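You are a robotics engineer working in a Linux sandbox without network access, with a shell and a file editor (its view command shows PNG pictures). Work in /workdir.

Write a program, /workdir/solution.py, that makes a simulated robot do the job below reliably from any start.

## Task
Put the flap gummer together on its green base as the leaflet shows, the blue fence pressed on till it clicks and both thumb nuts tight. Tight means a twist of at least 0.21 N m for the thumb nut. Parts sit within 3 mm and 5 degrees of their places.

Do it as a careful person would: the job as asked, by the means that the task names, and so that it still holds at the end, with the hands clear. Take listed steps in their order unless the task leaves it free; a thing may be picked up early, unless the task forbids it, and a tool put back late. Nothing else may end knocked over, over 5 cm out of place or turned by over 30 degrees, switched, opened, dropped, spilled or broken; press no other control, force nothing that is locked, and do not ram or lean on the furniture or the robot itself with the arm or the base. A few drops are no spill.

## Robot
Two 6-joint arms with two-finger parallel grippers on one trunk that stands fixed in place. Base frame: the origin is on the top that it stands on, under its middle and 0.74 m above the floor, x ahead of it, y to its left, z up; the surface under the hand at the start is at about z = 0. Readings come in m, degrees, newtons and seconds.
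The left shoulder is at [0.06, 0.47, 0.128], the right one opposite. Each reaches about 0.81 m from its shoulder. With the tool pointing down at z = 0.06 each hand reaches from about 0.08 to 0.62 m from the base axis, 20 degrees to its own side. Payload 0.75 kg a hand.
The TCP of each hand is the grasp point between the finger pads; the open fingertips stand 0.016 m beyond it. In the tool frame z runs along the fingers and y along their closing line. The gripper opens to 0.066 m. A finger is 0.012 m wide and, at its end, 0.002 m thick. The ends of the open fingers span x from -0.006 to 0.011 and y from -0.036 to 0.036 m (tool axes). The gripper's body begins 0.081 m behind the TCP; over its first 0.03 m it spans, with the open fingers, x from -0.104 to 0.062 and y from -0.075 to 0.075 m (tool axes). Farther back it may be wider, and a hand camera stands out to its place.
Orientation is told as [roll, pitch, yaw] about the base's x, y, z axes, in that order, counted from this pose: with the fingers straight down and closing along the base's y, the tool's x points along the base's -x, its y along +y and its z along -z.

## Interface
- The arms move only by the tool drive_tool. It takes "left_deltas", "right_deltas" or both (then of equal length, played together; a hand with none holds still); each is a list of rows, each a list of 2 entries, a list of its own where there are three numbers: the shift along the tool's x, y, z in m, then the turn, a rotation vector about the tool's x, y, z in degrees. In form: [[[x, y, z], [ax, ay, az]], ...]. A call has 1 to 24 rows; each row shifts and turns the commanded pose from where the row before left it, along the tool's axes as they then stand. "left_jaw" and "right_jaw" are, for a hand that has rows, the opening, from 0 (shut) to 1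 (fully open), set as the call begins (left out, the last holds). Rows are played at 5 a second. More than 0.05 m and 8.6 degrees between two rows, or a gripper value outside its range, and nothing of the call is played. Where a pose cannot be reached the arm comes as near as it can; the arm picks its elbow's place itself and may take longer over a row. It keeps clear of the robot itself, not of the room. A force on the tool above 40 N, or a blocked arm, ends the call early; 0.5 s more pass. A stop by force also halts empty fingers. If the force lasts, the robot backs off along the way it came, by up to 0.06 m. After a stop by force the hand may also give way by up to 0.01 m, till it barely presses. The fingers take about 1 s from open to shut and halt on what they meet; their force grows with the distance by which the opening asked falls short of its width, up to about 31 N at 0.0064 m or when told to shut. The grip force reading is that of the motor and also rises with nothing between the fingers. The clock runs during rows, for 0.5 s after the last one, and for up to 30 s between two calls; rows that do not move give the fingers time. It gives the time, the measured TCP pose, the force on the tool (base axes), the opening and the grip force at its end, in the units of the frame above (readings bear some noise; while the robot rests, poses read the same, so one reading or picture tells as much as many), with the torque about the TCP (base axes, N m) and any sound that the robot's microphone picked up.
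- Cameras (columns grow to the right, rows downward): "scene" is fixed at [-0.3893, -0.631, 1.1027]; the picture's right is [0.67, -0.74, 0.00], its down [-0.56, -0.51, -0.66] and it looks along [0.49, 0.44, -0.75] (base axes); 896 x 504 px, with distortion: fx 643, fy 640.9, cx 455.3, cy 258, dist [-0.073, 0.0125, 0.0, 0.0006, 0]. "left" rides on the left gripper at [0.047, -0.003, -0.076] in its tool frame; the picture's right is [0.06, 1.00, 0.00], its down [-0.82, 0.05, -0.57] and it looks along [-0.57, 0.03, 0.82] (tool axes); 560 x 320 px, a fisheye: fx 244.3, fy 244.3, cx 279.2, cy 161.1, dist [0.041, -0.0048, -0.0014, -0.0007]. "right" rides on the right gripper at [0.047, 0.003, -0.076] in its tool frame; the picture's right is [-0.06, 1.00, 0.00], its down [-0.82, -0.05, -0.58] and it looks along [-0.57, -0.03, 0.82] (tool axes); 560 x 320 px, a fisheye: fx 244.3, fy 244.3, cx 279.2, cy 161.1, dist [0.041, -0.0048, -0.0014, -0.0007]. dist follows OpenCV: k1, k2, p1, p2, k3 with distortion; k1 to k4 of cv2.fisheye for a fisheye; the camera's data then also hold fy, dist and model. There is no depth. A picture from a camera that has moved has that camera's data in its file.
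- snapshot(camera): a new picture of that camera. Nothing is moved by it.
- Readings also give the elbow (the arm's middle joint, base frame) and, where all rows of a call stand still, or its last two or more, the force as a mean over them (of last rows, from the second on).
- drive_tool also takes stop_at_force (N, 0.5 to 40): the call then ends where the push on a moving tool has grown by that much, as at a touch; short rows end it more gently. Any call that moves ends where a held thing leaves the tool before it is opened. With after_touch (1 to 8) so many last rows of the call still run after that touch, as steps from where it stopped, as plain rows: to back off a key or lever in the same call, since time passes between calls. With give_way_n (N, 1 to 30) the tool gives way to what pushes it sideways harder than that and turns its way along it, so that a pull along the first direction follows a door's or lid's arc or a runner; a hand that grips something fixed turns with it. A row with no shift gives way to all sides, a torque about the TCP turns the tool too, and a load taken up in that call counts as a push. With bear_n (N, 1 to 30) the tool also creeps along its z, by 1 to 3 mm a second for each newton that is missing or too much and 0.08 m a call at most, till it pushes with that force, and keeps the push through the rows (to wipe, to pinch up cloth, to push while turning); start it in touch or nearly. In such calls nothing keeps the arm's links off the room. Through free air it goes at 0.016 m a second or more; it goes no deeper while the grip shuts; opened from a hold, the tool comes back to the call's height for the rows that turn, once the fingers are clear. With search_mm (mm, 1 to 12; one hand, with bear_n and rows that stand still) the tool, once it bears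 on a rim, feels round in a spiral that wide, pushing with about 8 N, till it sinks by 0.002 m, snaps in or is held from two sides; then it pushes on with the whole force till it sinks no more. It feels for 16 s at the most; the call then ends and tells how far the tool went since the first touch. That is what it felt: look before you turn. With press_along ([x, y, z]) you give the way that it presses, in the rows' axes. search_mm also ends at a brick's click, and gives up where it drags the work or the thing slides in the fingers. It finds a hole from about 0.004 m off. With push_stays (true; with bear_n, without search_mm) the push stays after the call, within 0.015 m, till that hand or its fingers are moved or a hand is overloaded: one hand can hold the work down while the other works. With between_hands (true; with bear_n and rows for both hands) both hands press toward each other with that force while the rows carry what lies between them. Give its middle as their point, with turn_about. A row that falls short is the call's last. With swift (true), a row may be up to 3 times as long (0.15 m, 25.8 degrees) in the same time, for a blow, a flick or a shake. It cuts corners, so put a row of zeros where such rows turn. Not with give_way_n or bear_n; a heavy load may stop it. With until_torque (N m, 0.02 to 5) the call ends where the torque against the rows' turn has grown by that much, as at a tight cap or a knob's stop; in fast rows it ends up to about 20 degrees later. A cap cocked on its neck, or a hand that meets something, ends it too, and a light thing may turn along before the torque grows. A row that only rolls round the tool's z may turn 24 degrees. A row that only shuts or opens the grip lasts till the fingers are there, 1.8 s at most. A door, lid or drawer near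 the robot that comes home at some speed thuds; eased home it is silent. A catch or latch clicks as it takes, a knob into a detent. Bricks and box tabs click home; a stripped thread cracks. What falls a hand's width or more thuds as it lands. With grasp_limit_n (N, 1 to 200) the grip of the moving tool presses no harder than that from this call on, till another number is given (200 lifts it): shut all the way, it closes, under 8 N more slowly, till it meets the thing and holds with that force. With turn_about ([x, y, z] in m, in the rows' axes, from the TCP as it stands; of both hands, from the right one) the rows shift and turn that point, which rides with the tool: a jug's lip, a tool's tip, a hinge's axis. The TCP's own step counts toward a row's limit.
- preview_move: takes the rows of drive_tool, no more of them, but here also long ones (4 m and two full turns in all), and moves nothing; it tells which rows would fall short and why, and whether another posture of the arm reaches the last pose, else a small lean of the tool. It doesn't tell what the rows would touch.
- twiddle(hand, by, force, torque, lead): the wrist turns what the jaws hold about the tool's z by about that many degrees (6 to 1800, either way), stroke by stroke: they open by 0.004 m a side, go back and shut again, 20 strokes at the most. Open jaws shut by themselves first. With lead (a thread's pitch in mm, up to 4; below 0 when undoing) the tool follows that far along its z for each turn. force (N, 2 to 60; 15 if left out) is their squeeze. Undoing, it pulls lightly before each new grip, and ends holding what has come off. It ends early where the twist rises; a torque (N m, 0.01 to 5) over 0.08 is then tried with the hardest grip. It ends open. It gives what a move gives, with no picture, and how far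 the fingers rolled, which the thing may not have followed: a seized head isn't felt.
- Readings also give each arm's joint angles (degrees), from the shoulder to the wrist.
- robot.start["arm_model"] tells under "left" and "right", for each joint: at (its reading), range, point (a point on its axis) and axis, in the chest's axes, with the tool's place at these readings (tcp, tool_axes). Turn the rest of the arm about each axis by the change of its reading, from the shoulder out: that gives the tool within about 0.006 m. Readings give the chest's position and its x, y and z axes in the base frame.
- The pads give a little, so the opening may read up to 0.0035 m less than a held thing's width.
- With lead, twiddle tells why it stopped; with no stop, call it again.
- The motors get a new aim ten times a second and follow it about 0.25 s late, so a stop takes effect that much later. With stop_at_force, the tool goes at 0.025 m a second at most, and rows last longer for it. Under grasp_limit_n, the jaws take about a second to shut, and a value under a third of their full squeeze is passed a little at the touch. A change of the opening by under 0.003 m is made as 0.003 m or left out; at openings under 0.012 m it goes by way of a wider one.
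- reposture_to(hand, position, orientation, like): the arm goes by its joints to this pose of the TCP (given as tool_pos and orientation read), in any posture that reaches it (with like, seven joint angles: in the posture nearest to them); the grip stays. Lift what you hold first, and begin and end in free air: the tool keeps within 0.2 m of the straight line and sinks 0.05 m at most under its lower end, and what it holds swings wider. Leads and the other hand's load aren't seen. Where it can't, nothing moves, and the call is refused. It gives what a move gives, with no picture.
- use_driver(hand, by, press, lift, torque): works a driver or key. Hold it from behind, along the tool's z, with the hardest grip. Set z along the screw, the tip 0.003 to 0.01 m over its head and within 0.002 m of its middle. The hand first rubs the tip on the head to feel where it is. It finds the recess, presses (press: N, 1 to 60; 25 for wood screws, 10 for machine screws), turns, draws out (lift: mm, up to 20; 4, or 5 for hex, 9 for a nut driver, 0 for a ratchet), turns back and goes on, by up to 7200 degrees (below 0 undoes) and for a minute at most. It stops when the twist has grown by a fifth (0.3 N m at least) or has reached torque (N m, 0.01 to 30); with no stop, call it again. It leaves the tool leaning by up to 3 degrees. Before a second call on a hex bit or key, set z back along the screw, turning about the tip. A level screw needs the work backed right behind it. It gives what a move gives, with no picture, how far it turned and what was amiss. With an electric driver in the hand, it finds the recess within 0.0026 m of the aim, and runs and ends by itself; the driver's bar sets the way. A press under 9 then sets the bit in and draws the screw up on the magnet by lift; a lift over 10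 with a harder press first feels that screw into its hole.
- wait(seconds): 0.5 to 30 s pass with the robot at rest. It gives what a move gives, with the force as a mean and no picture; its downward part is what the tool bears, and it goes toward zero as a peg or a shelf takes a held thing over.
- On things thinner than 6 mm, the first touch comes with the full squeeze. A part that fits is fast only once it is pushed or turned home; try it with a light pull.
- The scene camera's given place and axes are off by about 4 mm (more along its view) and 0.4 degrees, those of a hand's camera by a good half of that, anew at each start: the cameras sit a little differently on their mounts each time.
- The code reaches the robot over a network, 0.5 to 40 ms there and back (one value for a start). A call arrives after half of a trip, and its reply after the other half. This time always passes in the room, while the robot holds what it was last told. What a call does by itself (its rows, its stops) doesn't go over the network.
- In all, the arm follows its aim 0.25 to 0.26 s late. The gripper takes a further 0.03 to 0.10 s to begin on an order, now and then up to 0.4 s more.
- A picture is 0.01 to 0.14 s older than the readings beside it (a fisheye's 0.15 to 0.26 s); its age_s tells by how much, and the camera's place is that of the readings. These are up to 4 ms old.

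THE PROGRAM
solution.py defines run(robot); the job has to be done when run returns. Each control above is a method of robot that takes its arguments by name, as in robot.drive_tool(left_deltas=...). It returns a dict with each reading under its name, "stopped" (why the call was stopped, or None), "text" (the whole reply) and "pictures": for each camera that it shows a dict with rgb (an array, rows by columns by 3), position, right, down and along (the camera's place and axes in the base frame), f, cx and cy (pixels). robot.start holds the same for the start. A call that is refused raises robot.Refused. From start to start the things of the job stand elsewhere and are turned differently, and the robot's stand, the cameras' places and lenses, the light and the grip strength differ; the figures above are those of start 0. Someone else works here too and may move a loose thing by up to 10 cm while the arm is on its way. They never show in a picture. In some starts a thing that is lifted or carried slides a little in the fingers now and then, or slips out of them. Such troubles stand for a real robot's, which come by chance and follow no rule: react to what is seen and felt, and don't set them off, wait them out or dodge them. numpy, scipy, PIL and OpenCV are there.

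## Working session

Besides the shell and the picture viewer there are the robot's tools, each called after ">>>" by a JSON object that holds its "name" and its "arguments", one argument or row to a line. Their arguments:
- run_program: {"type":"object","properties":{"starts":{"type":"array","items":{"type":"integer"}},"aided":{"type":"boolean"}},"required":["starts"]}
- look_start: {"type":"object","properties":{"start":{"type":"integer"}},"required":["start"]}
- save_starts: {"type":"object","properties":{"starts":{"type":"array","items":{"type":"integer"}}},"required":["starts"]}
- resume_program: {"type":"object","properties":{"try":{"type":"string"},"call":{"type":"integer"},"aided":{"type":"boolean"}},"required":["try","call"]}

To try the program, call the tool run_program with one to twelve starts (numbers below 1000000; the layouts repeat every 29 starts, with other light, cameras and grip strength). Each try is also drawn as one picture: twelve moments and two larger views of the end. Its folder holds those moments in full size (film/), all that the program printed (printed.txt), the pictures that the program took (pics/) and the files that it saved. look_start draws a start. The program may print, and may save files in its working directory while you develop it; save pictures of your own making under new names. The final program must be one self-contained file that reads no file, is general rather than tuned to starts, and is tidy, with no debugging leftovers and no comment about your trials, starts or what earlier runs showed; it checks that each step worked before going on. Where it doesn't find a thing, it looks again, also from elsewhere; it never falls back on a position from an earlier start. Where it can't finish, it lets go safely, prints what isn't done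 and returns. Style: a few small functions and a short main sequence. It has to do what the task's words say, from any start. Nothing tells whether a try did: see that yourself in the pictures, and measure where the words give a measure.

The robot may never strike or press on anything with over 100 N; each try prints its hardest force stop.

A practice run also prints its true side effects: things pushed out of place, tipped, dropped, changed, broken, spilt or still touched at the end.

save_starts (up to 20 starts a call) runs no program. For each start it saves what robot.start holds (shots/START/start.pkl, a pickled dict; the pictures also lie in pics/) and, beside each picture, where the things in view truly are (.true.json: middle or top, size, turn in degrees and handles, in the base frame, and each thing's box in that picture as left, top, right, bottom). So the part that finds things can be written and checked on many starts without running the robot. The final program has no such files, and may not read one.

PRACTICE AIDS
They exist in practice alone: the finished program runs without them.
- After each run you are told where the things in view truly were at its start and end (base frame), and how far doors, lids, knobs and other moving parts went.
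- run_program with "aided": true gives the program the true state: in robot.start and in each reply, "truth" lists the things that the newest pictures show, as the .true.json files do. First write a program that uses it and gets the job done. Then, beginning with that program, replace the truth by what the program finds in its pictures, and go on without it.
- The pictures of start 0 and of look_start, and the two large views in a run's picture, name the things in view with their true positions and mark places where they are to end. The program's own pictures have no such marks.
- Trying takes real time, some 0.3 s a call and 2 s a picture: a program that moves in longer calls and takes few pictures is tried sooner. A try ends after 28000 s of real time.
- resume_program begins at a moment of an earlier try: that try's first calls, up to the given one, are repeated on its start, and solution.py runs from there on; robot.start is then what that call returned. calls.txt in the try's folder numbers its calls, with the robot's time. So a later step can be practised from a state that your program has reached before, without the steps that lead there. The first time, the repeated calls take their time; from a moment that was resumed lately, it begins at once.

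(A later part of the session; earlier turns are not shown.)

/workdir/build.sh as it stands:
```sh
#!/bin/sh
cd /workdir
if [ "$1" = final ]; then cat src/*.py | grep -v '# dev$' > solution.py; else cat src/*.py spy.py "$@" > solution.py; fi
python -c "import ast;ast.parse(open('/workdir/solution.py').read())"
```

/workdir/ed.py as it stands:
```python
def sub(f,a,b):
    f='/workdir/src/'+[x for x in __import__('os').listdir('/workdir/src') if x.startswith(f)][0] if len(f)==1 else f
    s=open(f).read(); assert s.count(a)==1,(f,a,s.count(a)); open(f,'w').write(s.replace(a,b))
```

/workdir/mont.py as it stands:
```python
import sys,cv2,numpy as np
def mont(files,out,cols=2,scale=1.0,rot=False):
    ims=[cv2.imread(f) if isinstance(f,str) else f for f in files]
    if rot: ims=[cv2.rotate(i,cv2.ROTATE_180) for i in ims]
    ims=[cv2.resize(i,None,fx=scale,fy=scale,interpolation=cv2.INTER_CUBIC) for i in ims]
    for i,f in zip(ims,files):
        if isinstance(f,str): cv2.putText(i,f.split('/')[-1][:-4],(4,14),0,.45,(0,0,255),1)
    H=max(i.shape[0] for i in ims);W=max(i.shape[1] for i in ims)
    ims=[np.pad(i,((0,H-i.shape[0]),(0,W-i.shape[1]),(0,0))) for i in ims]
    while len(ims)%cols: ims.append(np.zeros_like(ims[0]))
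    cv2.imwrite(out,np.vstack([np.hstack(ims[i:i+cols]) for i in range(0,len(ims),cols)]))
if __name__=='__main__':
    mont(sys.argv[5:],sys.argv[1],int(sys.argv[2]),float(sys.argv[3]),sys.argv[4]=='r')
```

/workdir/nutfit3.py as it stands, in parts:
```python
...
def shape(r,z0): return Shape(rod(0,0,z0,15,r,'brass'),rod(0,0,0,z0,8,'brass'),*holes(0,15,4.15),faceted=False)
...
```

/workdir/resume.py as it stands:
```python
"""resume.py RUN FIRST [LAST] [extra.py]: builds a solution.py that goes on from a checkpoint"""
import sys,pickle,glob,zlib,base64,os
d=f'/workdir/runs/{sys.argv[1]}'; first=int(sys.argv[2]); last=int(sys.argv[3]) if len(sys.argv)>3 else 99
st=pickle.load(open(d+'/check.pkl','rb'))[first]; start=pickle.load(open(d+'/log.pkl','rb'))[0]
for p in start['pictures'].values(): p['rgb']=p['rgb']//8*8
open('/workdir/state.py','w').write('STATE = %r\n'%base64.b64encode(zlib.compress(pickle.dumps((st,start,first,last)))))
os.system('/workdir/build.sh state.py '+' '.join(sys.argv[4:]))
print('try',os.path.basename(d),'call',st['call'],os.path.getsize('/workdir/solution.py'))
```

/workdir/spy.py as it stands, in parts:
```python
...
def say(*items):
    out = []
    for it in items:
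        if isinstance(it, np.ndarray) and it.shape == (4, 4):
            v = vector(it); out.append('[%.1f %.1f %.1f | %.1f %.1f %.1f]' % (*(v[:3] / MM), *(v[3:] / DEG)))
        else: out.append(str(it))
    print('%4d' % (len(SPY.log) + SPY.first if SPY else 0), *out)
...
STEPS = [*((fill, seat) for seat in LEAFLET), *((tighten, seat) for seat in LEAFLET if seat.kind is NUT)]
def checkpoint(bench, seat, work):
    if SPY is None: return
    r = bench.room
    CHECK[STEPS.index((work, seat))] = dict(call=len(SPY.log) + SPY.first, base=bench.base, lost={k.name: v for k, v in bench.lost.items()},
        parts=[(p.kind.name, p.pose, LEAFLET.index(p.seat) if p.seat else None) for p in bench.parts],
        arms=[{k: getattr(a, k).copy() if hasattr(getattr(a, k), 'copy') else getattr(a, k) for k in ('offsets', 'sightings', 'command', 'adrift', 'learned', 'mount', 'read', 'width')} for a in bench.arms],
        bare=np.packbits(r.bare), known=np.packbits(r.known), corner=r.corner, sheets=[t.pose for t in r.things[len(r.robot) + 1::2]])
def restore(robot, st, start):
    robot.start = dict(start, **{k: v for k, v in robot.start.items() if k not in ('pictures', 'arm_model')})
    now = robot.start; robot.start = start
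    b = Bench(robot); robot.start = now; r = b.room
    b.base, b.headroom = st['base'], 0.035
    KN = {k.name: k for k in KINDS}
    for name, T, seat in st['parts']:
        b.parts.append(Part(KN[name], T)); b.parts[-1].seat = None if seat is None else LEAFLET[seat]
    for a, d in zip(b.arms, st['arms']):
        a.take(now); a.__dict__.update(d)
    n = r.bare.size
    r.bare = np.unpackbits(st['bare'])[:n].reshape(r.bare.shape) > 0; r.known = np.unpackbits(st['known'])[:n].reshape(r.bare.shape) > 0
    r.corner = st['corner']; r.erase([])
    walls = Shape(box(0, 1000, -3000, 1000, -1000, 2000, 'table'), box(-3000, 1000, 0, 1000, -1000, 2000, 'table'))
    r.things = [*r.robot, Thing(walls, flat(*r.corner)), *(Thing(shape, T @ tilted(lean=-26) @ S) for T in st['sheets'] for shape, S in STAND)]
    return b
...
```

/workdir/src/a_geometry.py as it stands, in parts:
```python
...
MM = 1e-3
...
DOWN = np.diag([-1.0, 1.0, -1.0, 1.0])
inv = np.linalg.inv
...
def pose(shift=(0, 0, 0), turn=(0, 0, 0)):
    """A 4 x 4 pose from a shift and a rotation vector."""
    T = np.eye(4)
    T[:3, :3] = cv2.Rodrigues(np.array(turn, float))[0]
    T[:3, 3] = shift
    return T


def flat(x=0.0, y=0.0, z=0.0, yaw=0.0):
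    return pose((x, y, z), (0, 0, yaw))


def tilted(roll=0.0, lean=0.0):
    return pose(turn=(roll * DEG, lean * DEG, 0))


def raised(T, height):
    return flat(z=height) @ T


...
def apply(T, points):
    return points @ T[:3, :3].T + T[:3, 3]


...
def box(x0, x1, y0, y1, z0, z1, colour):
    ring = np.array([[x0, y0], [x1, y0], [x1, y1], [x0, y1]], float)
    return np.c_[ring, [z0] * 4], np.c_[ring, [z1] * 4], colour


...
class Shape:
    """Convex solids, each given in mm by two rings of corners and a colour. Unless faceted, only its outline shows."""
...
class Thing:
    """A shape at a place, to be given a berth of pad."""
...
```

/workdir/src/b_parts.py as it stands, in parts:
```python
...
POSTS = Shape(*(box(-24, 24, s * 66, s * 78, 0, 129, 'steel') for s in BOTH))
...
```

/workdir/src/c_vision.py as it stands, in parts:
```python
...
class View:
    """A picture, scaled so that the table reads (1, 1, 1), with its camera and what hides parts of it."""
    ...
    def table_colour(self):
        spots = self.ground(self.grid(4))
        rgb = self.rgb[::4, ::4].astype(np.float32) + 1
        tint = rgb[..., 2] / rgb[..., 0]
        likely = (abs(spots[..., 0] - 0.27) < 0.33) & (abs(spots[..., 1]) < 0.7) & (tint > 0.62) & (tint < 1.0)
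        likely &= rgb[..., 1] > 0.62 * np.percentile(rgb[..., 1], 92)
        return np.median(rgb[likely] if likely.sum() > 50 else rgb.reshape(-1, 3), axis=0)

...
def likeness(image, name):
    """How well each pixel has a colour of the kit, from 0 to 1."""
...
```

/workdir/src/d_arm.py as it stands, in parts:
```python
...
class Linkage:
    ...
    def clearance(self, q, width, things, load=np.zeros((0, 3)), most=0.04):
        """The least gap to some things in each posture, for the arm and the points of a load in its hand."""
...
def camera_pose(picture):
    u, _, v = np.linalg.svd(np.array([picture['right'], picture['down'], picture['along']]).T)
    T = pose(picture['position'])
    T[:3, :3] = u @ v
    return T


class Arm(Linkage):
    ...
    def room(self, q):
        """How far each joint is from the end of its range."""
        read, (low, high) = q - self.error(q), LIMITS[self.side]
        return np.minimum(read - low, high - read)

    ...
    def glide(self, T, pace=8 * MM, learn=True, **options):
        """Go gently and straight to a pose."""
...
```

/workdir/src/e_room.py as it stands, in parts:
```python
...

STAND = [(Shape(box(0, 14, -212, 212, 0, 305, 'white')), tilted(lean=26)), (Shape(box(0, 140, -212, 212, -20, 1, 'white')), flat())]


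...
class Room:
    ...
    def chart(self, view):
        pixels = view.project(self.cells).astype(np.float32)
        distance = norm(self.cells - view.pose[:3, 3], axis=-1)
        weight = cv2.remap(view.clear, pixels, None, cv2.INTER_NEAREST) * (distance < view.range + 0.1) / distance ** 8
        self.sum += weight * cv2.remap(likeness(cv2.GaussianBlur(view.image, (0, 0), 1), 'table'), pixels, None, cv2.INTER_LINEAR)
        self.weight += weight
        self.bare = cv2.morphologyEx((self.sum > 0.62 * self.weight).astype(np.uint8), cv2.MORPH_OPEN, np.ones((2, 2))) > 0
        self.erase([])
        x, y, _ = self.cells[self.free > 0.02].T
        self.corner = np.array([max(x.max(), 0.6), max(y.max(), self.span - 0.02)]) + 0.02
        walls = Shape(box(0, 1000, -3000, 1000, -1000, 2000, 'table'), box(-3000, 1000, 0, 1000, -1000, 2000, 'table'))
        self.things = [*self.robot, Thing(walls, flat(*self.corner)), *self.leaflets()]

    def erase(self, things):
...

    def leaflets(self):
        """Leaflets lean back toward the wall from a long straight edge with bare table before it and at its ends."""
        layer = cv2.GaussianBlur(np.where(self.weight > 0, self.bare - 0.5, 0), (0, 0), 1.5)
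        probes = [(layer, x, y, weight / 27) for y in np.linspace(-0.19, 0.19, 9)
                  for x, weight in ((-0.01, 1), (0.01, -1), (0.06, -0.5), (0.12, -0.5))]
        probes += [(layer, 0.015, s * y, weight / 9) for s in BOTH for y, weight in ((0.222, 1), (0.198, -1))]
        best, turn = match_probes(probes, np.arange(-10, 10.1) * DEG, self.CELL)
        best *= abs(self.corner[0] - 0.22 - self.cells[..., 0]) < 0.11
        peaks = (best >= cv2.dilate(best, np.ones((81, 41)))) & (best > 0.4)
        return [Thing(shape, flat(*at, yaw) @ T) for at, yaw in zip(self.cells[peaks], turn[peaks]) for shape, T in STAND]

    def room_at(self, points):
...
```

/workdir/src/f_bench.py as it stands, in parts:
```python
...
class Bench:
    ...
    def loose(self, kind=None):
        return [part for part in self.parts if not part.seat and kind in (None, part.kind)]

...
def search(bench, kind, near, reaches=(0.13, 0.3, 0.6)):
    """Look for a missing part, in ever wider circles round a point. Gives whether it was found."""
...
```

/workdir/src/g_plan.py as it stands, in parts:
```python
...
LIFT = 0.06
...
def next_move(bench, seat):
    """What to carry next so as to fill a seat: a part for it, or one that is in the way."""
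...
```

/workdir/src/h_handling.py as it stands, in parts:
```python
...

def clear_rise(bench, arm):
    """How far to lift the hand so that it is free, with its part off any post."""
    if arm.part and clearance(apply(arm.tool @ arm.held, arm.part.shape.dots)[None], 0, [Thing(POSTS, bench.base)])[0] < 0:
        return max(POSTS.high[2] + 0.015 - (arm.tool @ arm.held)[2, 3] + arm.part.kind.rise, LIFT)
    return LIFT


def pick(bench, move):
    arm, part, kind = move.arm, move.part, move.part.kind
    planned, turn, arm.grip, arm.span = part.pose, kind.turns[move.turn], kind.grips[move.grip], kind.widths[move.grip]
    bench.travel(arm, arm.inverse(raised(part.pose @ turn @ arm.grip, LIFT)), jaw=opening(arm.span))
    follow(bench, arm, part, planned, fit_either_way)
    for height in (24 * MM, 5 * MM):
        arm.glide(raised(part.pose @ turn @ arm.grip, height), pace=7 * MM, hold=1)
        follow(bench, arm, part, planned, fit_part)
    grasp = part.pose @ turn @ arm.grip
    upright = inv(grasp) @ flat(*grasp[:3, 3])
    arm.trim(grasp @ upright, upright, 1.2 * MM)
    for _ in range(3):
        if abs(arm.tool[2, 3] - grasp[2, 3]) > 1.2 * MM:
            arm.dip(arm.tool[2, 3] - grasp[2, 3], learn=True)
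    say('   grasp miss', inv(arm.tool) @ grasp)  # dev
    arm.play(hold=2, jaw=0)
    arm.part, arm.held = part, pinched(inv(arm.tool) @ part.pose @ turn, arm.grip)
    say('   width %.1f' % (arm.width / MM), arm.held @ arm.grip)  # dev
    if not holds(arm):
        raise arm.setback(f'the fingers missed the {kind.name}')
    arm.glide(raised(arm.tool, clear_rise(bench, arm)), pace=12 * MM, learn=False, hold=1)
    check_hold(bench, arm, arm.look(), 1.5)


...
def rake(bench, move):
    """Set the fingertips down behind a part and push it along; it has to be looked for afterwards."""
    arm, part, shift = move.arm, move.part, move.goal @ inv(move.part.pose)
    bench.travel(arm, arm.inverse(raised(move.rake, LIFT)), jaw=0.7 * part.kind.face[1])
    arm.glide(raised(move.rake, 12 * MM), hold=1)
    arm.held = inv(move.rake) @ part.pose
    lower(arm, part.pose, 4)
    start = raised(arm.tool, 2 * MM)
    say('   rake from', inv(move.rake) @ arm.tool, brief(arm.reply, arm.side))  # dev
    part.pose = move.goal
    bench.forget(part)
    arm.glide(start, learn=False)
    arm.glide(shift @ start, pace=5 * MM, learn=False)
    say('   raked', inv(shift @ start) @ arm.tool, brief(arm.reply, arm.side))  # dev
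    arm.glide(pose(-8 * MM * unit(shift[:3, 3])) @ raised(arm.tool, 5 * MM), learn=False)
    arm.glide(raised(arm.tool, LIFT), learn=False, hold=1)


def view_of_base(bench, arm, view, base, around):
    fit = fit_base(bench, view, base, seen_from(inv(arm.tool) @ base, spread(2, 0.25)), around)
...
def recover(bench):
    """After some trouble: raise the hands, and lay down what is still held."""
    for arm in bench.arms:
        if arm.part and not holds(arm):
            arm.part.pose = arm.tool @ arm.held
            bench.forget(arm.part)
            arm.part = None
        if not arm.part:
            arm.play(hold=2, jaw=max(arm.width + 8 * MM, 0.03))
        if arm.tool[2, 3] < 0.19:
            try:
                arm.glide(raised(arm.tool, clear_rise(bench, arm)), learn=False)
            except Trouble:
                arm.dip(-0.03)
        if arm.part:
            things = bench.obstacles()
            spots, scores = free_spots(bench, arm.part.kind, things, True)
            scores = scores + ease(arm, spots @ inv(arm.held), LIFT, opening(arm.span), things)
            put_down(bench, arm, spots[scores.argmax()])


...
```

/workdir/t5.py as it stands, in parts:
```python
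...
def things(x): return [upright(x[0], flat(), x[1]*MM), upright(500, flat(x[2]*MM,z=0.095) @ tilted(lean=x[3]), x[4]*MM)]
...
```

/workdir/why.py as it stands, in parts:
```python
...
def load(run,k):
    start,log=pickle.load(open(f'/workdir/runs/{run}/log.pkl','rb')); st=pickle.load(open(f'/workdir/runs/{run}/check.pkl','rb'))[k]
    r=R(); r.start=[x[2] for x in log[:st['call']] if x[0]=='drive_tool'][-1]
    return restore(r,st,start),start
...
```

View /workdir/v/a.png

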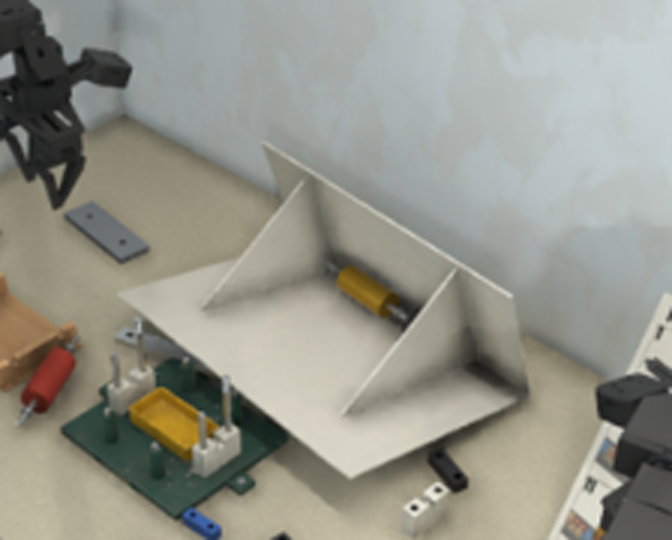

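```bash
cd /workdir && python - <<'E'
from ed import sub
sub('e', """STAND = [(Shape(box(0, 14, -212, 212, 0, 305, 'white')), tilted(lean=26)), (Shape(box(0, 140, -212, 212, -20, 1, 'white')), flat())]
""", """STAND = Shape(box(0, 100, -212, 212, 0, 305, 'white'))
""")
sub('e', """        self.things = [*self.robot, Thing(walls, flat(*self.corner)), *self.leaflets()]
""", """        self.leaflets = self.find_leaflets()
        self.things = [*self.robot, Thing(walls, flat(*self.corner)), *self.leaflets]
""")
sub('e', "    def leaflets(self):", "    def find_leaflets(self):")
sub('e', """        return [Thing(shape, flat(*at, yaw) @ T) for at, yaw in zip(self.cells[peaks], turn[peaks]) for shape, T in STAND]
""", """        return [Thing(STAND, flat(*at, yaw) @ tilted(lean=26)) for at, yaw in zip(self.cells[peaks], turn[peaks])]
""")
sub('h', '''def clear_rise(bench, arm):
    """How far to lift the hand so that it is free, with its part off any post."""
    if arm.part and clearance(apply(arm.tool @ arm.held, arm.part.shape.dots)[None], 0, [Thing(POSTS, bench.base)])[0] < 0:
        return max(POSTS.high[2] + 0.015 - (arm.tool @ arm.held)[2, 3] + arm.part.kind.rise, LIFT)
    return LIFT
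''', '''def lift(bench, arm):
    """Raise the hand till it is free, with its part drawn out from behind any leaflet and off any post."""
    rise = LIFT
    if arm.part:
        dots = apply(arm.tool @ arm.held, arm.part.shape.dots)
        for leaflet in bench.room.leaflets:
            behind, along, _ = apply(inv(leaflet.pose), dots).T
            overlap = np.max((STAND.high[1] + 0.025 - abs(along)) * (behind > 5 * MM))
            if overlap > 0.015:
                say('   from behind the leaflet', overlap)  # dev
                out = raised(arm.tool, 0.015)
                arm.glide(out, learn=False)
                arm.glide(pose(leaflet.pose[:3, 1] * np.sign(along.mean()) * overlap) @ out, learn=False)
        if clearance(dots[None], 0, [Thing(POSTS, bench.base)])[0] < 0:
            rise = max(POSTS.high[2] + 0.015 - dots[:, 2].min(), LIFT)
    arm.glide(raised(arm.tool, rise), pace=12 * MM, learn=False, hold=1)
''')
sub('h', "    arm.glide(raised(arm.tool, clear_rise(bench, arm)), pace=12 * MM, learn=False, hold=1)\n", "    lift(bench, arm)\n")
sub('h', "                arm.glide(raised(arm.tool, clear_rise(bench, arm)), learn=False)\n", "                lift(bench, arm)\n")
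sub('h', """    arm.glide(raised(arm.tool, LIFT), learn=False, hold=1)


def view_of_base""", """    lift(bench, arm)


def view_of_base""")
sub('spy.py', "sheets=[t.pose for t in r.things[len(r.robot) + 1::2]])", "sheets=[t.pose for t in r.leaflets])")
sub('spy.py', "    r.things = [*r.robot, Thing(walls, flat(*r.corner)), *(Thing(shape, T @ tilted(lean=-26) @ S) for T in st['sheets'] for shape, S in STAND)]", "    r.leaflets = [Thing(STAND, T) for T in st['sheets']]\n    r.things = [*r.robot, Thing(walls, flat(*r.corner)), *r.leaflets]")
E
./build.sh; cat > t7.py <<'E'
from why import *
import time
for run,k in (('032_start31',3),('023_start10',9),('032_start39',9),('020_start2',3)):
    b,start=load(run,k); seat=STEPS[k][1]; t=time.time()
    m=next_move(b,seat); say(run,m.score,m.arm and m.arm.side,m.part and m.part.kind.name, m.rake is not None, m.part and m.part.kind.grips[m.grip]@DOWN, m.goal,time.time()-t, b.room.corner, b.loose(seat.kind)[0].pose)
E
python t7.py; python ins.py 032_start3[2479] 032_start49 | cut -c1-200 | grep -v ' seat \^ \^ d([-0-9.,]*) v[-0-9.]* | base 0.[6-9][0-9] part 0.[6-9][0-9] [^|]*|[^|]*$'
```

```text
   0 032_start31 -1.90301775147929 left gumming roller False [9.0 0.0 12.6 | 0.0 6.0 0.0] [314.8 198.8 43.5 | -0.0 -0.0 -90.6] 0.17671918869018555 [0.755 0.795] [651.5 417.1 18.1 | 1.6 -3.3 50.3]
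   0 023_start10 -36.57836525027058 left rubber roller False [-66.8 0.0 10.0 | 0.0 13.0 0.0] [219.1 -29.9 18.1 | 0.0 0.0 160.7] 7.4566264152526855 [0.7   0.745] [555.8 355.1 18.1 | 0.1 -1.1 7.0]
   0 032_start39 -24.38089238899803 left rubber roller False [-76.0 0.0 10.1 | -9.4 -0.0 179.8] [351.3 413.5 18.1 | 0.0 0.0 85.2] 7.171668767929077 [0.7   0.745] [549.6 353.5 18.1 | -0.0 0.4 6.0]
   0 020_start2 -14.305526585572204 left gumming roller False [-21.9 0.0 13.2 | 9.4 0.0 179.8] [315.1 199.1 43.5 | -0.0 -0.0 -90.6] 0.9611222743988037 [0.75  0.795] [670.2 405.0 -9.4 | -2.1 -0.9 -134.0]
== 032_start32
91 pan l -2.0 seat ^ ^ ^ d(0.8,0.3) v1.0 | base 0.91 part 1.00 0.85 116 [-0.3 -0.5 0.0 | 0.3 0.4 -0.2]
192 gumm l -0.0 seat ^ ^ ^ d(-0.7,0.4) v3.6 S c(2.8,0.3,-1.0) v-1.0 | base 0.82 part 0.87 0.92 53 [1.1 0.5 0.3 | 0.0 0.1 -0.1]
225 feed l -17.3 rake v-2.7
291 fenc r -5.2 relay v-1.1
315 fenc l -1.5 seat ^ ^ d(0.1,1.0) <snap> | base 0.72 part 1.00 0.98 135 [-0.1 -0.0 -1.0 | 0.0 0.0 0.1]
346 bloc r -5.0 relay v-1.2
370 bloc l -0.3 seat ^ ^ d(0.1,-0.7) v80.2 S c(-0.2,-1.5,14.8) v0.9 | base 0.78 part 0.69 0.70 86 [-0.3 0.6 0.1 | 0.1 0.2 0.0]
403 bloc r -0.7 seat ^ ^ d(-0.1,-0.3) v1.6 S c(-0.3,3.0,-0.2) v-0.3 | base 0.81 part 0.83 0.57 87 [0.4 0.1 0.3 | 0.1 -0.4 -0.9]
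474 cap r -5.0 relay v-1.3
498 cap l -1.3 seat ^ ^ d(0.4,-1.4) v42.3 S c(0.4,0.4,21.6) v21.6 S c(0.2,0.8,-0.3) v-0.3 | base 0.78 part 0.43 0.93 47 [-0.1 0.2 -0.2 | -0.0 0.1 -0.0]
533 cap r -2.9 seat ^ ^ d(1.0,1.1) v42.7 S c(-0.7,0.9,22.1) v22.0 S c(-1.7,0.0,0.1) v0.1 | base 0.88 part 0.77 0.83 99 [-0.4 0.6 -0.5 | -0.3 -0.6 0.7]
566 bar l -5.3 seat ^ ^ d(-1.5,-2.7) v26.6 S c(0.7,-0.0,1.3) v-1.0 | base 0.77 part 0.97 0.66 173 [0.2 1.0 -0.9 | -0.3 -0.1 -0.2]
603 nut l -4.5 relay v-0.9
689 tigh l 0 turn 8.2 8.2 7.7 [-0.01 -0.01 0.02 -0.03 -0.01] idle 0.06 w 0.0293 27.2, 7.1, 6.1, 4.8, 4.3, 3.1, 2.2, 1.3!
755 tigh l 0 turn 1.4 0.6 0.6 [0.09 0.22 0.3 0.41] idle 0.06 w 0.0293 26.9
777 tigh r 0 turn 7.3 7.8 7.7 [ 0.05 0.03 -0.01 0.04 0.03] idle 0.07 w 0.0302 27.1, 6.3, 5.7, 4.7, 3.8, 3.0, 1.8, 1.0!
841 tigh r 0 turn 0.8 0.9 0.8 [0.24 0.24 0.3 0.26 0.18 0.14 0.09 0.34 0.4 ] idle 0.06 w 0.0293 26.6
   *** cpu 112 calls 868
== 032_start34
89 pan l -2.0 seat ^ ^ ^ d(0.2,-0.7) v0.4 | base 0.91 part 1.00 0.83 113 [-0.1 -0.7 0.1 | 0.2 0.4 0.0]
156 bloc r -1.7 seat ^ ^ d(0.7,0.1) v113.8 S c(-1.4,0.7,92.9) v92.5 S c(-0.2,0.2,28.4) v-1.9 | base 0.77 part 0.85 0.74 99 [0.4 -0.3 -0.3 | 0.1 0.2 0.1]
194 gumm l -0.0 seat WIDE ^ ^ ^ ^ d(-2.2,-0.9) v-0.4 | base 0.83 part 0.85 0.91 48 [0.2 0.5 -0.0 | -0.0 0.2 -0.0]
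255 rubb l -6.8 relay v-2.4
307 fenc r -6.0 relay v-2.0
332 fenc l -1.9 seat ^ ^ d(-0.9,0.5) <snap> | base 0.82 part 1.00 0.90 136 [-0.1 -0.1 -0.3 | 0.1 -0.2 -0.0]
366 bloc l -1.1 seat ^ ^ d(1.1,-0.4) v56.6 S c(0.7,-3.2,22.1) v-1.3 | base 0.77 part 0.69 0.72 86 [0.3 1.0 0.4 | -0.1 0.3 0.0]
398 bloc l -7.8 relay v-2.1
488 cap r -5.6 relay v-1.8
512 cap l -1.1 seat ^ ^ d(0.4,-0.8) v41.8 S c(-1.5,-1.5,21.1) v20.9 S c(-2.4,-1.0,-1.0) v-1.3 | base 0.86 part 0.65 0.84 81 [-0.6 0.2 -1.4 | -0.5 -0.2 -0.5]
549 cap r -7.4 seat ^ ^ d(-0.3,-0.2) v22.5 S c(-1.2,0.7,1.0) v0.5 | base 0.79 part 0.86 0.79 101 [-0.7 0.1 -1.3 | 0.2 0.1 -0.0]
582 bar l -0.0 seat ^ ^ d(-0.7,0.4) v4.5 S c(-0.7,-0.5,-1.6) v-1.9 | base 0.92 part 0.99 0.95 171 [-1.2 -0.6 -2.0 | 0.6 0.0 -0.0]
618 nut r -7.7 relay v-4.5
645 nut l -1.9 seat ^ ^ d(-0.7,-0.7) v9.4 S c(0.8,0.4,-0.6) v-0.7 | base 0.82 part 0.83 0.83 80 [-0.3 0.0 1.0 | -0.5 0.4 0.1]
678 nut r -4.3 relay v-0.6
732 tigh l 0 turn 7.4 7.5 7.1 [ 0. 0. 0.03 -0.02 0.06] idle 0.07 w 0.03 25.0, 6.4, 5.5, 4.4, 3.8, 2.2, 1.8, 0.5!
796 tigh l 0 turn 1.1 0.5 -0.2 [0.21 0.18 0.33 0.39] idle 0.06 w 0.0292 25.2
818 tigh r 0 turn 7.8 8.4 7.8 [0.01 0.02 0. 0.04 0.03] idle 0.04 w 0.0303 25.2, 7.7, 6.9, 5.9, 4.6, 3.8, 3.0, 2.3, 0.9!
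887 tigh r 0 turn 0.7 0.6 0.2 [0.11 0.25 0.27 0.33 0.37] idle 0.05 w 0.0292 25.2
   *** cpu 119 calls 910
== 032_start37
83 pan l -2.0 seat ^ ^ ^ d(0.9,0.7) v-0.2 | base 0.91 part 1.00 0.84 113 [-0.9 -0.6 -0.1 | 0.1 0.3 0.0]
113 bloc r -6.1 relay v0.1
136 bloc l -2.6 seat ^ ^ d(0.2,0.4) v2.6 S c(0.5,0.1,1.9) v1.9 | base 0.88 part 1.00 0.93 27 [0.4 -0.4 0.5 | 0.2 0.1 -0.5]
176 bloc r -1.7 seat ^ ^ d(-0.8,-0.7) v1.7 S c(0.8,0.1,0.6) v1.1 | base 0.79 part 0.81 0.83 97 [0.1 0.3 0.5 | 0.0 0.0 0.2]
217 gumm l -1.7 seat ^ ^ ^ d(-0.4,-0.2) v-0.2 | base 0.87 part 0.84 0.93 56 [0.8 0.5 -1.1 | 0.0 0.2 -0.4]
250 feed l -0.0 seat ^ ^ ^ d(-0.1,-0.5) v-1.9 | base 0.82 part 0.69 0.79 161 [0.6 -1.1 3.3 | 0.3 -3.9 -0.6]
277 deli l -0.0 seat ^ ^ d(0.7,-0.3) v0.3 | base 0.85 part 1.00 0.95 237 [-0.3 -0.2 0.4 | -0.2 0.1 0.1]
303 fenc l -2.4 seat ^ ^ d(0.4,0.5) <snap> | base 0.81 part 0.98 0.87 125 [0.5 -0.5 -0.3 | 0.0 0.3 -0.1]
333 bloc r -4.3 relay v-0.8
390 bloc r -0.7 seat ^ ^ d(0.4,0.4) v1.7 S c(1.2,2.4,-0.7) v-0.6 | base 0.81 part 0.88 0.57 97 [0.8 0.2 1.2 | 0.3 -0.6 -0.7]
454 cap r -4.7 relay v-1.0
478 cap l -1.0 seat ^ ^ d(-0.1,-0.6) S c(-0.4,1.8,23.3) v1.2 | base 0.77 part 0.46 0.91 51 [-0.2 0.5 -0.1 | -0.3 0.2 -0.1]
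538 bar l -0.0 seat ^ ^ d(-0.2,-0.5) v-0.4 | base 0.93 part 1.00 0.92 180 [-0.2 0.4 -0.9 | 0.3 -0.0 -0.1]
567 nut l -5.9 relay v-2.0
591 nut l -0.0 seat ^ ^ d(-0.3,-0.5) v1.3 S c(-0.7,-0.4,0.2) | base 0.82 part 0.86 0.85 83 [0.1 -0.5 1.9 | 0.2 0.3 -0.2]
655 tigh l 0 turn 8.1 8.4 8.4 [0.06 0.02 0.04 0.03 0.04] idle 0.05 w 0.0294 22.7, 7.5, 6.5, 5.7, 4.7, 3.7, 3.2, 1.8!
720 tigh l 0 turn 1.6 1.7 0.9 [0.1 0.04 0.24 0.34 0.4 ] idle 0.04 w 0.0294 23.1
743 tigh r 0 turn 7.5 7.4 7.1 [ 0.02 -0.02 -0.02 0.02 0.04] idle 0.05 w 0.0298 22.9, 6.5, 5.9, 5.0, 4.0, 2.8, 2.7, 1.5, 0.4!
814 tigh r 0 turn -0.2 -0.8 -0.1 [0.14 0.03 0. 0.17 0.24 0.28 0.25 0.28 0.29 0.22] idle 0.08 w 0.03 slip 23.0
   *** cpu 112 calls 842
== 032_start39
91 pan l -2.0 seat ^ ^ ^ d(0.3,0.5) v0.1 | base 0.89 part 1.00 0.82 112 [-0.7 -0.0 0.7 | 0.1 0.2 0.0]
190 gumm l -0.4 seat ^ ^ ^ d(-1.7,-0.8) v3.8 S c(0.1,-0.8,-1.3) v-1.3 | base 0.83 part 0.77 0.92 50 [0.6 -0.2 0.2 | -0.0 0.4 -0.1]
222 feed l -0.0 seat ^ ^ d(-0.1,0.4) v-1.2 | base 0.82 part 0.69 0.68 165 [0.2 -1.0 3.9 | 0.2 -4.2 -1.0] | base 0.81 part 0.92 0.67 187 [-0.3 -0.1 -0.6 | -0.3 -0.3 -0.3]
276 fenc r -3.7 relay v-1.9
302 fenc l -0.3 seat ^ ^ d(-0.7,0.6) <snap> | base 0.72 part 1.00 0.93 135 [0.0 -0.4 -0.9 | -0.2 -0.1 -0.1]
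364 bloc r -8.0 relay v-2.0
389 bloc l -0.0 seat ^ ^ d(0.1,0.8) v58.6 S c(0.4,2.4,0.1) v-0.3 | base 0.75 part 0.65 0.61 85 [-0.5 -0.2 1.4 | 0.1 0.3 -0.2]
421 rubb l -24.3 relay v-4.6
469 cap l -1.0 seat ^ ^ d(-1.2,-0.0) v20.1 S c(-2.1,-0.2,-1.8) v-1.8 | base 0.85 part 0.61 0.85 83 [-0.4 -0.3 -1.1 | -0.4 0.3 -0.8]
500 cap l -1.8 seat ^ ^ d(0.9,-0.2) v42.1 S c(-1.0,-0.0,1.8) v1.3 S c(-1.5,0.3,-0.8) v-0.9 | base 0.79 part 0.74 0.83 93 [-0.3 -0.2 -1.1 | -0.0 0.2 0.1]
531 bar l -1.7 seat ^ ^ d(-0.1,-0.7) v5.1 S c(-0.9,-1.2,-1.0) v-1.1 | base 0.90 part 1.00 0.93 175 [0.2 0.1 -0.2 | 0.2 -0.2 -0.0]
587 nut r -3.3 relay v-2.6
646 tigh l 0 turn 7.6 7.6 7.4 [0.06 0.07 0.01 0.08 0.05] idle 0.07 w 0.0302 25.4, 6.6, 5.5, 4.5, 3.7, 2.8, 1.6, 1.0!
709 tigh l 0 turn 0.4 0.6 0.3 [0.22 0.31 0.23 0.19 0.17 0.11 0.09 0.26 0.36 0.44] idle 0.05 w 0.0294 24.6
734 tigh l 0 turn 6.9 7.0 7.8 [ 0. -0.01 0. 0.02 0.03] idle 0.07 w 0.0301 24.9, 6.9, 5.7, 4.9, 3.8, 2.6, 2.0, 0.7!
799 tigh l 0 turn -0.2 0.1 0.2 [0.13 0.1 0.01 0.19 0.19 0.34 0.33] idle 0.05 w 0.0296 24.9
   *** cpu 110 calls 824
== 032_start49
90 rubb l -5.2 relay v-2.9
115 pan l -2.1 seat ^ ^ ^ d(1.2,-0.3) v0.3 | base 0.83 part 1.00 0.91 117 [-1.1 -0.7 0.6 | -0.0 -0.7 0.1]
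215 gumm l -1.9 seat ^ ^ ^ d(0.1,-0.7) v4.3 S c(1.9,-0.7,-0.3) v-0.3 | base 0.83 part 0.76 0.92 40 [-0.9 -0.0 -0.5 | -0.0 0.1 -0.2]
251 feed l -0.0 seat ^ ^ d(-0.1,-0.4) v-0.9 | base 0.77 part 0.68 0.76 157 [0.3 -0.8 3.7 | 0.3 -4.1 -0.5] | base 0.83 part 0.74 0.74 150 [-0.1 -0.0 -0.2 | -0.2 -0.8 0.1]
305 fenc r -1.9 seat ^ ^ d(0.1,-0.4) <snap> | base 0.79 part 1.00 0.90 138 [0.1 0.2 -0.3 | 0.3 -0.0 0.1]
338 bloc l -4.7 seat ^ ^ d(1.0,-0.0) v3.5 S c(-0.4,-3.4,3.3) v2.8 S c(-0.3,-2.6,2.8) v2.8 | base 0.85 part 0.66 0.89 77 [-0.3 0.4 4.0 | -0.0 0.0 0.4]
388 bloc r -12.5 relay v-5.4
445 rubb l -0.1 seat ^ ^ d(-1.3,0.5) v2.5 S c(1.8,1.0,1.2) | base 0.72 part 0.60 0.95 129 [1.0 0.8 1.1 | -1.1 -0.3 0.1]
474 cap r -4.6 relay v-4.0
500 cap l -1.1 seat ^ ^ d(0.1,-0.7) v23.2 S c(-1.3,-0.3,2.8) v2.8 S c(-0.4,0.3,2.6) v2.3 c(-0.3,-0.1,2.7) | base 0.80 part 0.52 0.93 60 [-0.5 0.6 1.0 | -0.6 0.2 1.2]
537 cap r -1.0 seat ^ ^ d(0.5,0.3) v20.1 S c(0.1,0.3,-1.5) v-1.7 | base 0.69 part 0.72 0.94 84 [0.4 0.6 -1.1 | 0.1 0.8 -0.1]
606 nut r -7.2 relay v-4.4
634 nut l -0.7 seat
   *** the thumb nut is not where it was
649 nut l -5.7 relay v-2.9
736 tigh l 0 turn 8.0 8.7 8.2 [0.06 0.02 0.04 0.06 0.01] idle 0.04 w 0.0299 33.3, 7.4, 6.3, 5.2, 4.5, 3.2, 2.7, 1.2!
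801 tigh l 0 turn 1.5 0.9 1.0 [0.15 0.26 0.28 0.35 0.47] idle 0.04 w 0.0292 33.4
824 tigh r 0 turn 7.7 8.5 8.0 [0.06 0.02 0.01 0.03 0.04] idle 0.04 w 0.0299 33.4, 6.9, 5.8, 5.1, 3.8, 3.2, 1.9, 1.4!
890 tigh r 0 turn 1.3 0.3 0.6 [0.11 0.02 0.12 0.2 0.24 0.37 0.4 ] idle 0.06 w 0.0292 32.9
   *** cpu 134 calls 914
```

```bash
cd /workdir && python resume.py 032_start31 3 4
```

```text
try 032_start31 call 197 838680
```

>>> {"name": "resume_program", "arguments": {
  "try": "032_start31",
  "call": 197,
  "aided": true
}}

```text
start 31: the program ran to its end; ended at 378 s after 40 calls; force stops 0; side effects: none; picture: runs/033_start31/film.png
truly, at the start (base frame, m): paste pan middle [0.418, 0.527, 0.011], turned 76.0 degrees; bearing block middle [0.1, 0.014, 0.018], turned -91.0 degrees; bearing block middle [0.15, 0.229, 0.018], turned 144.0 degrees; bearing block middle [0.168, -0.04, 0.018], turned -118.0 degrees; bearing block middle [0.412, -0.092, 0.018], turned 88.0 degrees; gumming roller middle [0.65, 0.426, 0.019], turned 49.0 degrees; rubber roller middle [0.263, 0.367, 0.018], turned -153.0 degrees; feed board middle [0.343, 0.667, 0.01], turned 22.0 degrees; delivery board middle [0.517, 0.565, 0.005], turned -96.0 degrees; bearing cap middle [0.484, -0.065, 0.008], turned -18.0 degrees; bearing cap middle [0.257, -0.007, 0.008], turned -99.0 degrees; tie bar middle [0.449, 0.299, 0.005], turned -107.0 degrees; paper fence middle [0.236, 0.072, 0.008], turned 4.0 degrees; thumb nut middle [0.154, 0.088, 0.008], turned -11.0 degrees; thumb nut middle [0.454, 0.067, 0.008], turned -129.0 degrees; letter a block middle [0.383, -0.42, 0.012], turned -88.0 degrees
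truly, at the end (base frame, m): paste pan middle [0.313, 0.199, 0.023], turned 90.0 degrees; bearing block middle [0.1, 0.014, 0.018], turned -91.0 degrees; bearing block middle [0.312, 0.271, 0.03], turned -90.0 degrees; bearing block middle [0.311, 0.128, 0.03], turned 89.0 degrees; bearing block middle [0.412, -0.092, 0.018], turned 88.0 degrees; gumming roller middle [0.312, 0.191, 0.044], turned -90.0 degrees; rubber roller middle [0.263, 0.367, 0.018], turned -153.0 degrees; feed board middle [0.343, 0.667, 0.01], turned 22.0 degrees; delivery board middle [0.517, 0.565, 0.005], turned -96.0 degrees; bearing cap middle [0.484, -0.065, 0.008], turned -18.0 degrees; bearing cap middle [0.257, -0.007, 0.008], turned -99.0 degrees; tie bar middle [0.449, 0.299, 0.005], turned -107.0 degrees; paper fence middle [0.236, 0.072, 0.008], turned 4.0 degrees; thumb nut middle [0.154, 0.088, 0.008], turned -11.0 degrees; thumb nut middle [0.454, 0.067, 0.008], turned -129.0 degrees; letter a block middle [0.383, -0.42, 0.012], turned -88.0 degrees
-0.1 9.8 | -0.3 0.2 0.1]
 219    held 0.81 102 [0.1 0.0 -1.2 | -0.0 0.3 0.3]
 219    base 0.80 403 [0.1 -0.1 -0.2 | -0.1 -0.1 0.0]
 219   over entry [-2.0 -1.4 3.5 | -0.3 0.2 0.1]
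 219       trim [ 0.    0.    0.   -0.06 -0.83  0.09] [ 2.5  1.8 -0.3 -0.1]
 220       trim [ 0.    0.    0.    0.26  0.15 -0.37] [-1.   0.3  0.1  0.3]
 221       trim [ 0.    0.    0.   -0.2   0.09  0.21] [ 0.2 -0.7 -0.  -0.1]
 222   dipped [-1.0 0.1 -6.1 | -0.4 0.4 0.1] F [-1.0, 1.3, -0.5] 
 223    lowered -1 [-0.2 0.4 4.1 | 0.0 0.1 0.1] F [-0.3, 0.6, 13.5] 
 225       bear 6 {'search_mm': 3} F [-1.3, 2.4, 1.1]  
 225   caught 0 [1.4 -0.2 -0.6 | 0.3 -1.8 -1.1] F [-1.3, 2.4, 1.1] 
 226    lowered -3 [1.7 -0.4 -0.6 | 0.3 -0.6 -0.3] F [-2.9, 3.9, 2.5] 
 227    lowered -6 [1.7 -0.3 -0.6 | 0.2 -0.5 -0.3] F [-2.5, 2.3, 9.8] 
 229    opened [0.5 -0.4 -0.1 | 0.1 0.1 -0.0] 0.1
 232    base 0.83 401 [-0.4 -0.3 -0.0 | 0.1 -0.0 -0.1]
 232   check base 0.83 part 0.76 0.79 50 [1.1 0.4 -0.6 | 0.0 0.1 -0.6]
                                                                                                                                                                                                                                                                                                                                                                                                                                                                                                                                                                                                                                                                                                                                                                                                                                                                                                                                                                                                                                                                                                                                                                                                                                                                                                                                                                                                                                                                                                                                                            cpu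 4 calls 40
```

```bash
cd /workdir && cut -c1-170 runs/033_start31/printed.txt | head -32; cat tl.py; python tl.py 033_start31 leaflet
```

```text
 197 MOVE gumming roller left score -1.9 seat grip [9.0 0.0 12.6 | 0.0 6.0 0.0] from [651.5 417.1 18.1 | 1.6 -3.3 50.3] to [314.8 198.8 43.5 | -0.0 -0.0 -90.6]
 201    follow 0.98 0.49 222 [-4.5 -1.1 -1.9 | -1.5 1.7 -1.3]
 203    follow 0.93 0.44 266 [0.0 0.0 -0.6 | -2.5 -0.2 0.1]
 205    follow 0.89 0.39 279 [0.5 -0.1 0.0 | -0.6 -0.1 -0.0]
 205       trim [ 0.    0.    0.   -0.53 -0.54  0.38] [ 2.  -0.9  1.   0. ]
 206       trim [ 0.    0.    0.   -0.1  -0.07  0.18] [ 0.3 -0.2  0.2 -0.1]
 207    grasp miss [0.4 0.4 0.8 | -0.1 0.0 0.2]
 208    width 35.3 [-0.5 0.0 -0.1 | 0.0 -0.3 0.0]
 208    from behind the leaflet 0.06139490050749524
 212    held 0.98 278 [0.5 0.1 -1.2 | -0.1 0.2 0.4]
 215    held 0.89 250 [0.6 0.1 -1.6 | -0.1 0.5 0.4]
 215    base 0.90 225 [-0.3 -0.1 -0.8 | -0.0 -0.0 -0.0]
 215   over entry [0.1 0.3 86.7 | -0.4 0.8 -0.3]
 217    held 0.69 133 [0.4 0.1 -1.3 | -0.0 0.3 0.3]
 217    base 0.79 390 [-0.6 -0.2 0.4 | 0.1 0.1 -0.1]
 217   over entry [-2.7 -0.1 9.8 | -0.3 0.2 0.1]
 219    held 0.81 102 [0.1 0.0 -1.2 | -0.0 0.3 0.3]
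 219    base 0.80 403 [0.1 -0.1 -0.2 | -0.1 -0.1 0.0]
 219   over entry [-2.0 -1.4 3.5 | -0.3 0.2 0.1]
 219       trim [ 0.    0.    0.   -0.06 -0.83  0.09] [ 2.5  1.8 -0.3 -0.1]
 220       trim [ 0.    0.    0.    0.26  0.15 -0.37] [-1.   0.3  0.1  0.3]
 221       trim [ 0.    0.    0.   -0.2   0.09  0.21] [ 0.2 -0.7 -0.  -0.1]
 222   dipped [-1.0 0.1 -6.1 | -0.4 0.4 0.1] F [-1.0, 1.3, -0.5] 
 223    lowered -1 [-0.2 0.4 4.1 | 0.0 0.1 0.1] F [-0.3, 0.6, 13.5] 
 225       bear 6 {'search_mm': 3} F [-1.3, 2.4, 1.1]  
 225   caught 0 [1.4 -0.2 -0.6 | 0.3 -1.8 -1.1] F [-1.3, 2.4, 1.1] 
 226    lowered -3 [1.7 -0.4 -0.6 | 0.3 -0.6 -0.3] F [-2.9, 3.9, 2.5] 
 227    lowered -6 [1.7 -0.3 -0.6 | 0.2 -0.5 -0.3] F [-2.5, 2.3, 9.8] 
 229    opened [0.5 -0.4 -0.1 | 0.1 0.1 -0.0] 0.1
 232    base 0.83 401 [-0.4 -0.3 -0.0 | 0.1 -0.0 -0.1]
 232   check base 0.83 part 0.76 0.79 50 [1.1 0.4 -0.6 | 0.0 0.1 -0.6]
                                                                                                                                                                          
"""tl.py RUN name [from to]: timeline of the truth of things with that name, when it changes"""
import sys,pickle
st,log=pickle.load(open(f'/workdir/runs/{sys.argv[1]}/log.pkl','rb')); last=None
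lo,hi=(int(sys.argv[3]),int(sys.argv[4])) if len(sys.argv)>3 else (0,1e9)
for n,(name,kw,r) in enumerate(log,1):
    if isinstance(r,dict) and r.get('truth') and lo<=n<=hi:
        now=sorted((*[round(c*1000) for c in t['centre']],t['yaw'],t.get('tilt')) for t in r['truth'] if any(w in t['name'] for w in sys.argv[2].split(',')))
        if now and now!=last: print(n,name,*now); last=now
2 drive_tool (633, 172, 133, -89.0, 0)
```

```bash
cd /workdir && cat > t9.py <<'E'
from dev import *
for run in sys.argv[1:]:
    st,log=load(run); out={'left':[],'right':[]}
    for n,(name,kw,r) in enumerate(log,1):
        if name=='snapshot':
            p=r['pictures'][kw['camera']]; v=View(p,camera_pose(p)); c=v.table_colour(); out[kw['camera']].append((n,c[1],c[0]/c[1],c[2]/c[1]))
    for s,o in out.items():
        if not o: continue
        o=np.array(o); m=np.median(o,0)
        print(run,s,len(o),'median',m[1:],'5-95%',np.percentile(o[:,1:],[0,5,95,100],axis=0).T.ravel())
        bad=o[(abs(o[:,2]-m[2])>0.03)|(abs(o[:,3]-m[3])>0.04)|(abs(np.log(o[:,1]/m[1]))>0.2)]
        print('   outliers',len(bad),[tuple(np.round(b,2).tolist()) for b in bad[:10]])
E
python t9.py 033_start31 032_start31 032_start39 032_start49
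```

```text
033_start31 left 8 median [158.5     1.034   0.899] 5-95% [136.    143.    164.95  166.      1.031   1.031   1.038   1.038   0.89    0.89    0.905   0.905]
   outliers 0 []
032_start31 left 64 median [168.      1.024   0.904] 5-95% [128.    137.    189.7   197.      1.006   1.016   1.03    1.048   0.873   0.877   0.927   0.94 ]
   outliers 5 [(65.0, 137.0, 1.03, 0.89), (99.0, 128.0, 1.02, 0.88), (103.0, 130.0, 1.03, 0.88), (108.0, 134.0, 1.02, 0.88), (276.0, 137.0, 1.02, 0.89)]
032_start31 right 10 median [178.5     1.063   0.861] 5-95% [167.    167.9   201.1   202.      1.055   1.056   1.066   1.066   0.856   0.857   0.869   0.869]
   outliers 0 []
032_start39 left 155 median [181.      1.032   0.884] 5-95% [132.    149.7   201.3   213.      1.022   1.027   1.038   1.043   0.871   0.874   0.892   0.897]
   outliers 5 [(58.0, 146.0, 1.03, 0.88), (227.0, 148.0, 1.03, 0.88), (433.0, 147.0, 1.03, 0.88), (436.0, 140.0, 1.04, 0.87), (538.0, 132.0, 1.03, 0.89)]
032_start39 right 25 median [177.      1.011   0.912] 5-95% [146.    158.2   192.4   193.      1.005   1.006   1.016   1.017   0.901   0.902   0.918   0.919]
   outliers 0 []
032_start49 left 110 median [155.      1.023   0.89 ] 5-95% [123.    135.    172.55  183.      1.012   1.017   1.031   1.043   0.874   0.883   0.899   0.915]
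   outliers 1 [(122.0, 123.0, 1.04, 0.88)]
032_start49 right 76 median [180.75    0.983   0.938] 5-95% [148.    157.5   195.    210.      0.976   0.978   0.995   1.006   0.911   0.927   0.946   0.951]
   outliers 0 []
```

```bash
cd /workdir && python - <<'E'
from dev import *
ims=[]
for run,n in (('032_start31',205),('033_start31',8)):
    st,log=load(run); k=[i for i in range(n-2,n+2) if log[i][0]=='snapshot'][-1]
    p=log[k][2]['pictures']['left']; v=View(p,camera_pose(p)); print(v.table_colour())
    ims.append(np.hstack([p['rgb'][...,::-1],cv2.cvtColor((likeness(v.image,'brass')*255).astype(np.uint8),cv2.COLOR_GRAY2BGR)]))
cv2.imwrite('v/a.png',np.vstack(ims))
E
```

```text
[147.5 144.  128. ]
[164. 159. 142.]
```

View /workdir/v/a.png

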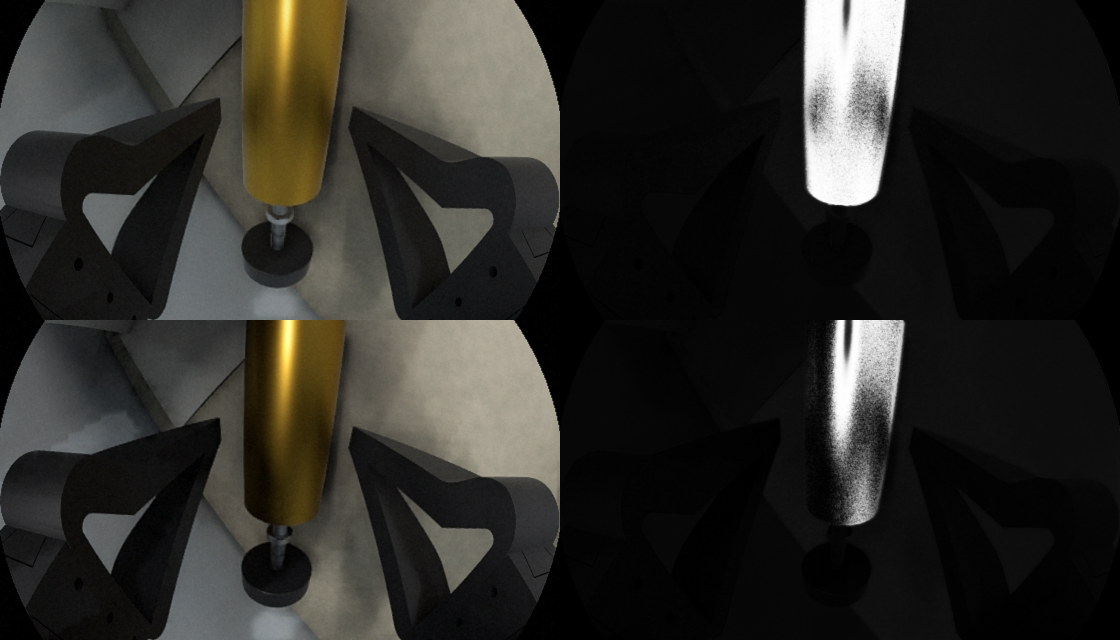

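```bash
cd /workdir && ./build.sh && cat > bad.sh <<'E'
#!/bin/sh
# only the lines of ins.py that show something out of the ordinary
python /workdir/ins.py "$@" | python -c "
import sys,re
for l in sys.stdin:
    l=l.rstrip()
    odd=l.startswith('==') or '***' in l or l.count(' S ')>2 or l.count(' d(')>1 or l.count('| base')>1 or 'WIDE' in l or 'rake' in l or l.count('^')>4 or (' fenc ' in l and 'seat' in l and 'snap' not in l) or re.search(r' -[1-9]\d\.\d (seat|relay)',l) or ('tigh' in l and 'slip' in l) or ('seat' in l and '| base' not in l)
    if odd: print(l[:260])
"
E
chmod +x bad.sh
```

```text
(no output)
```

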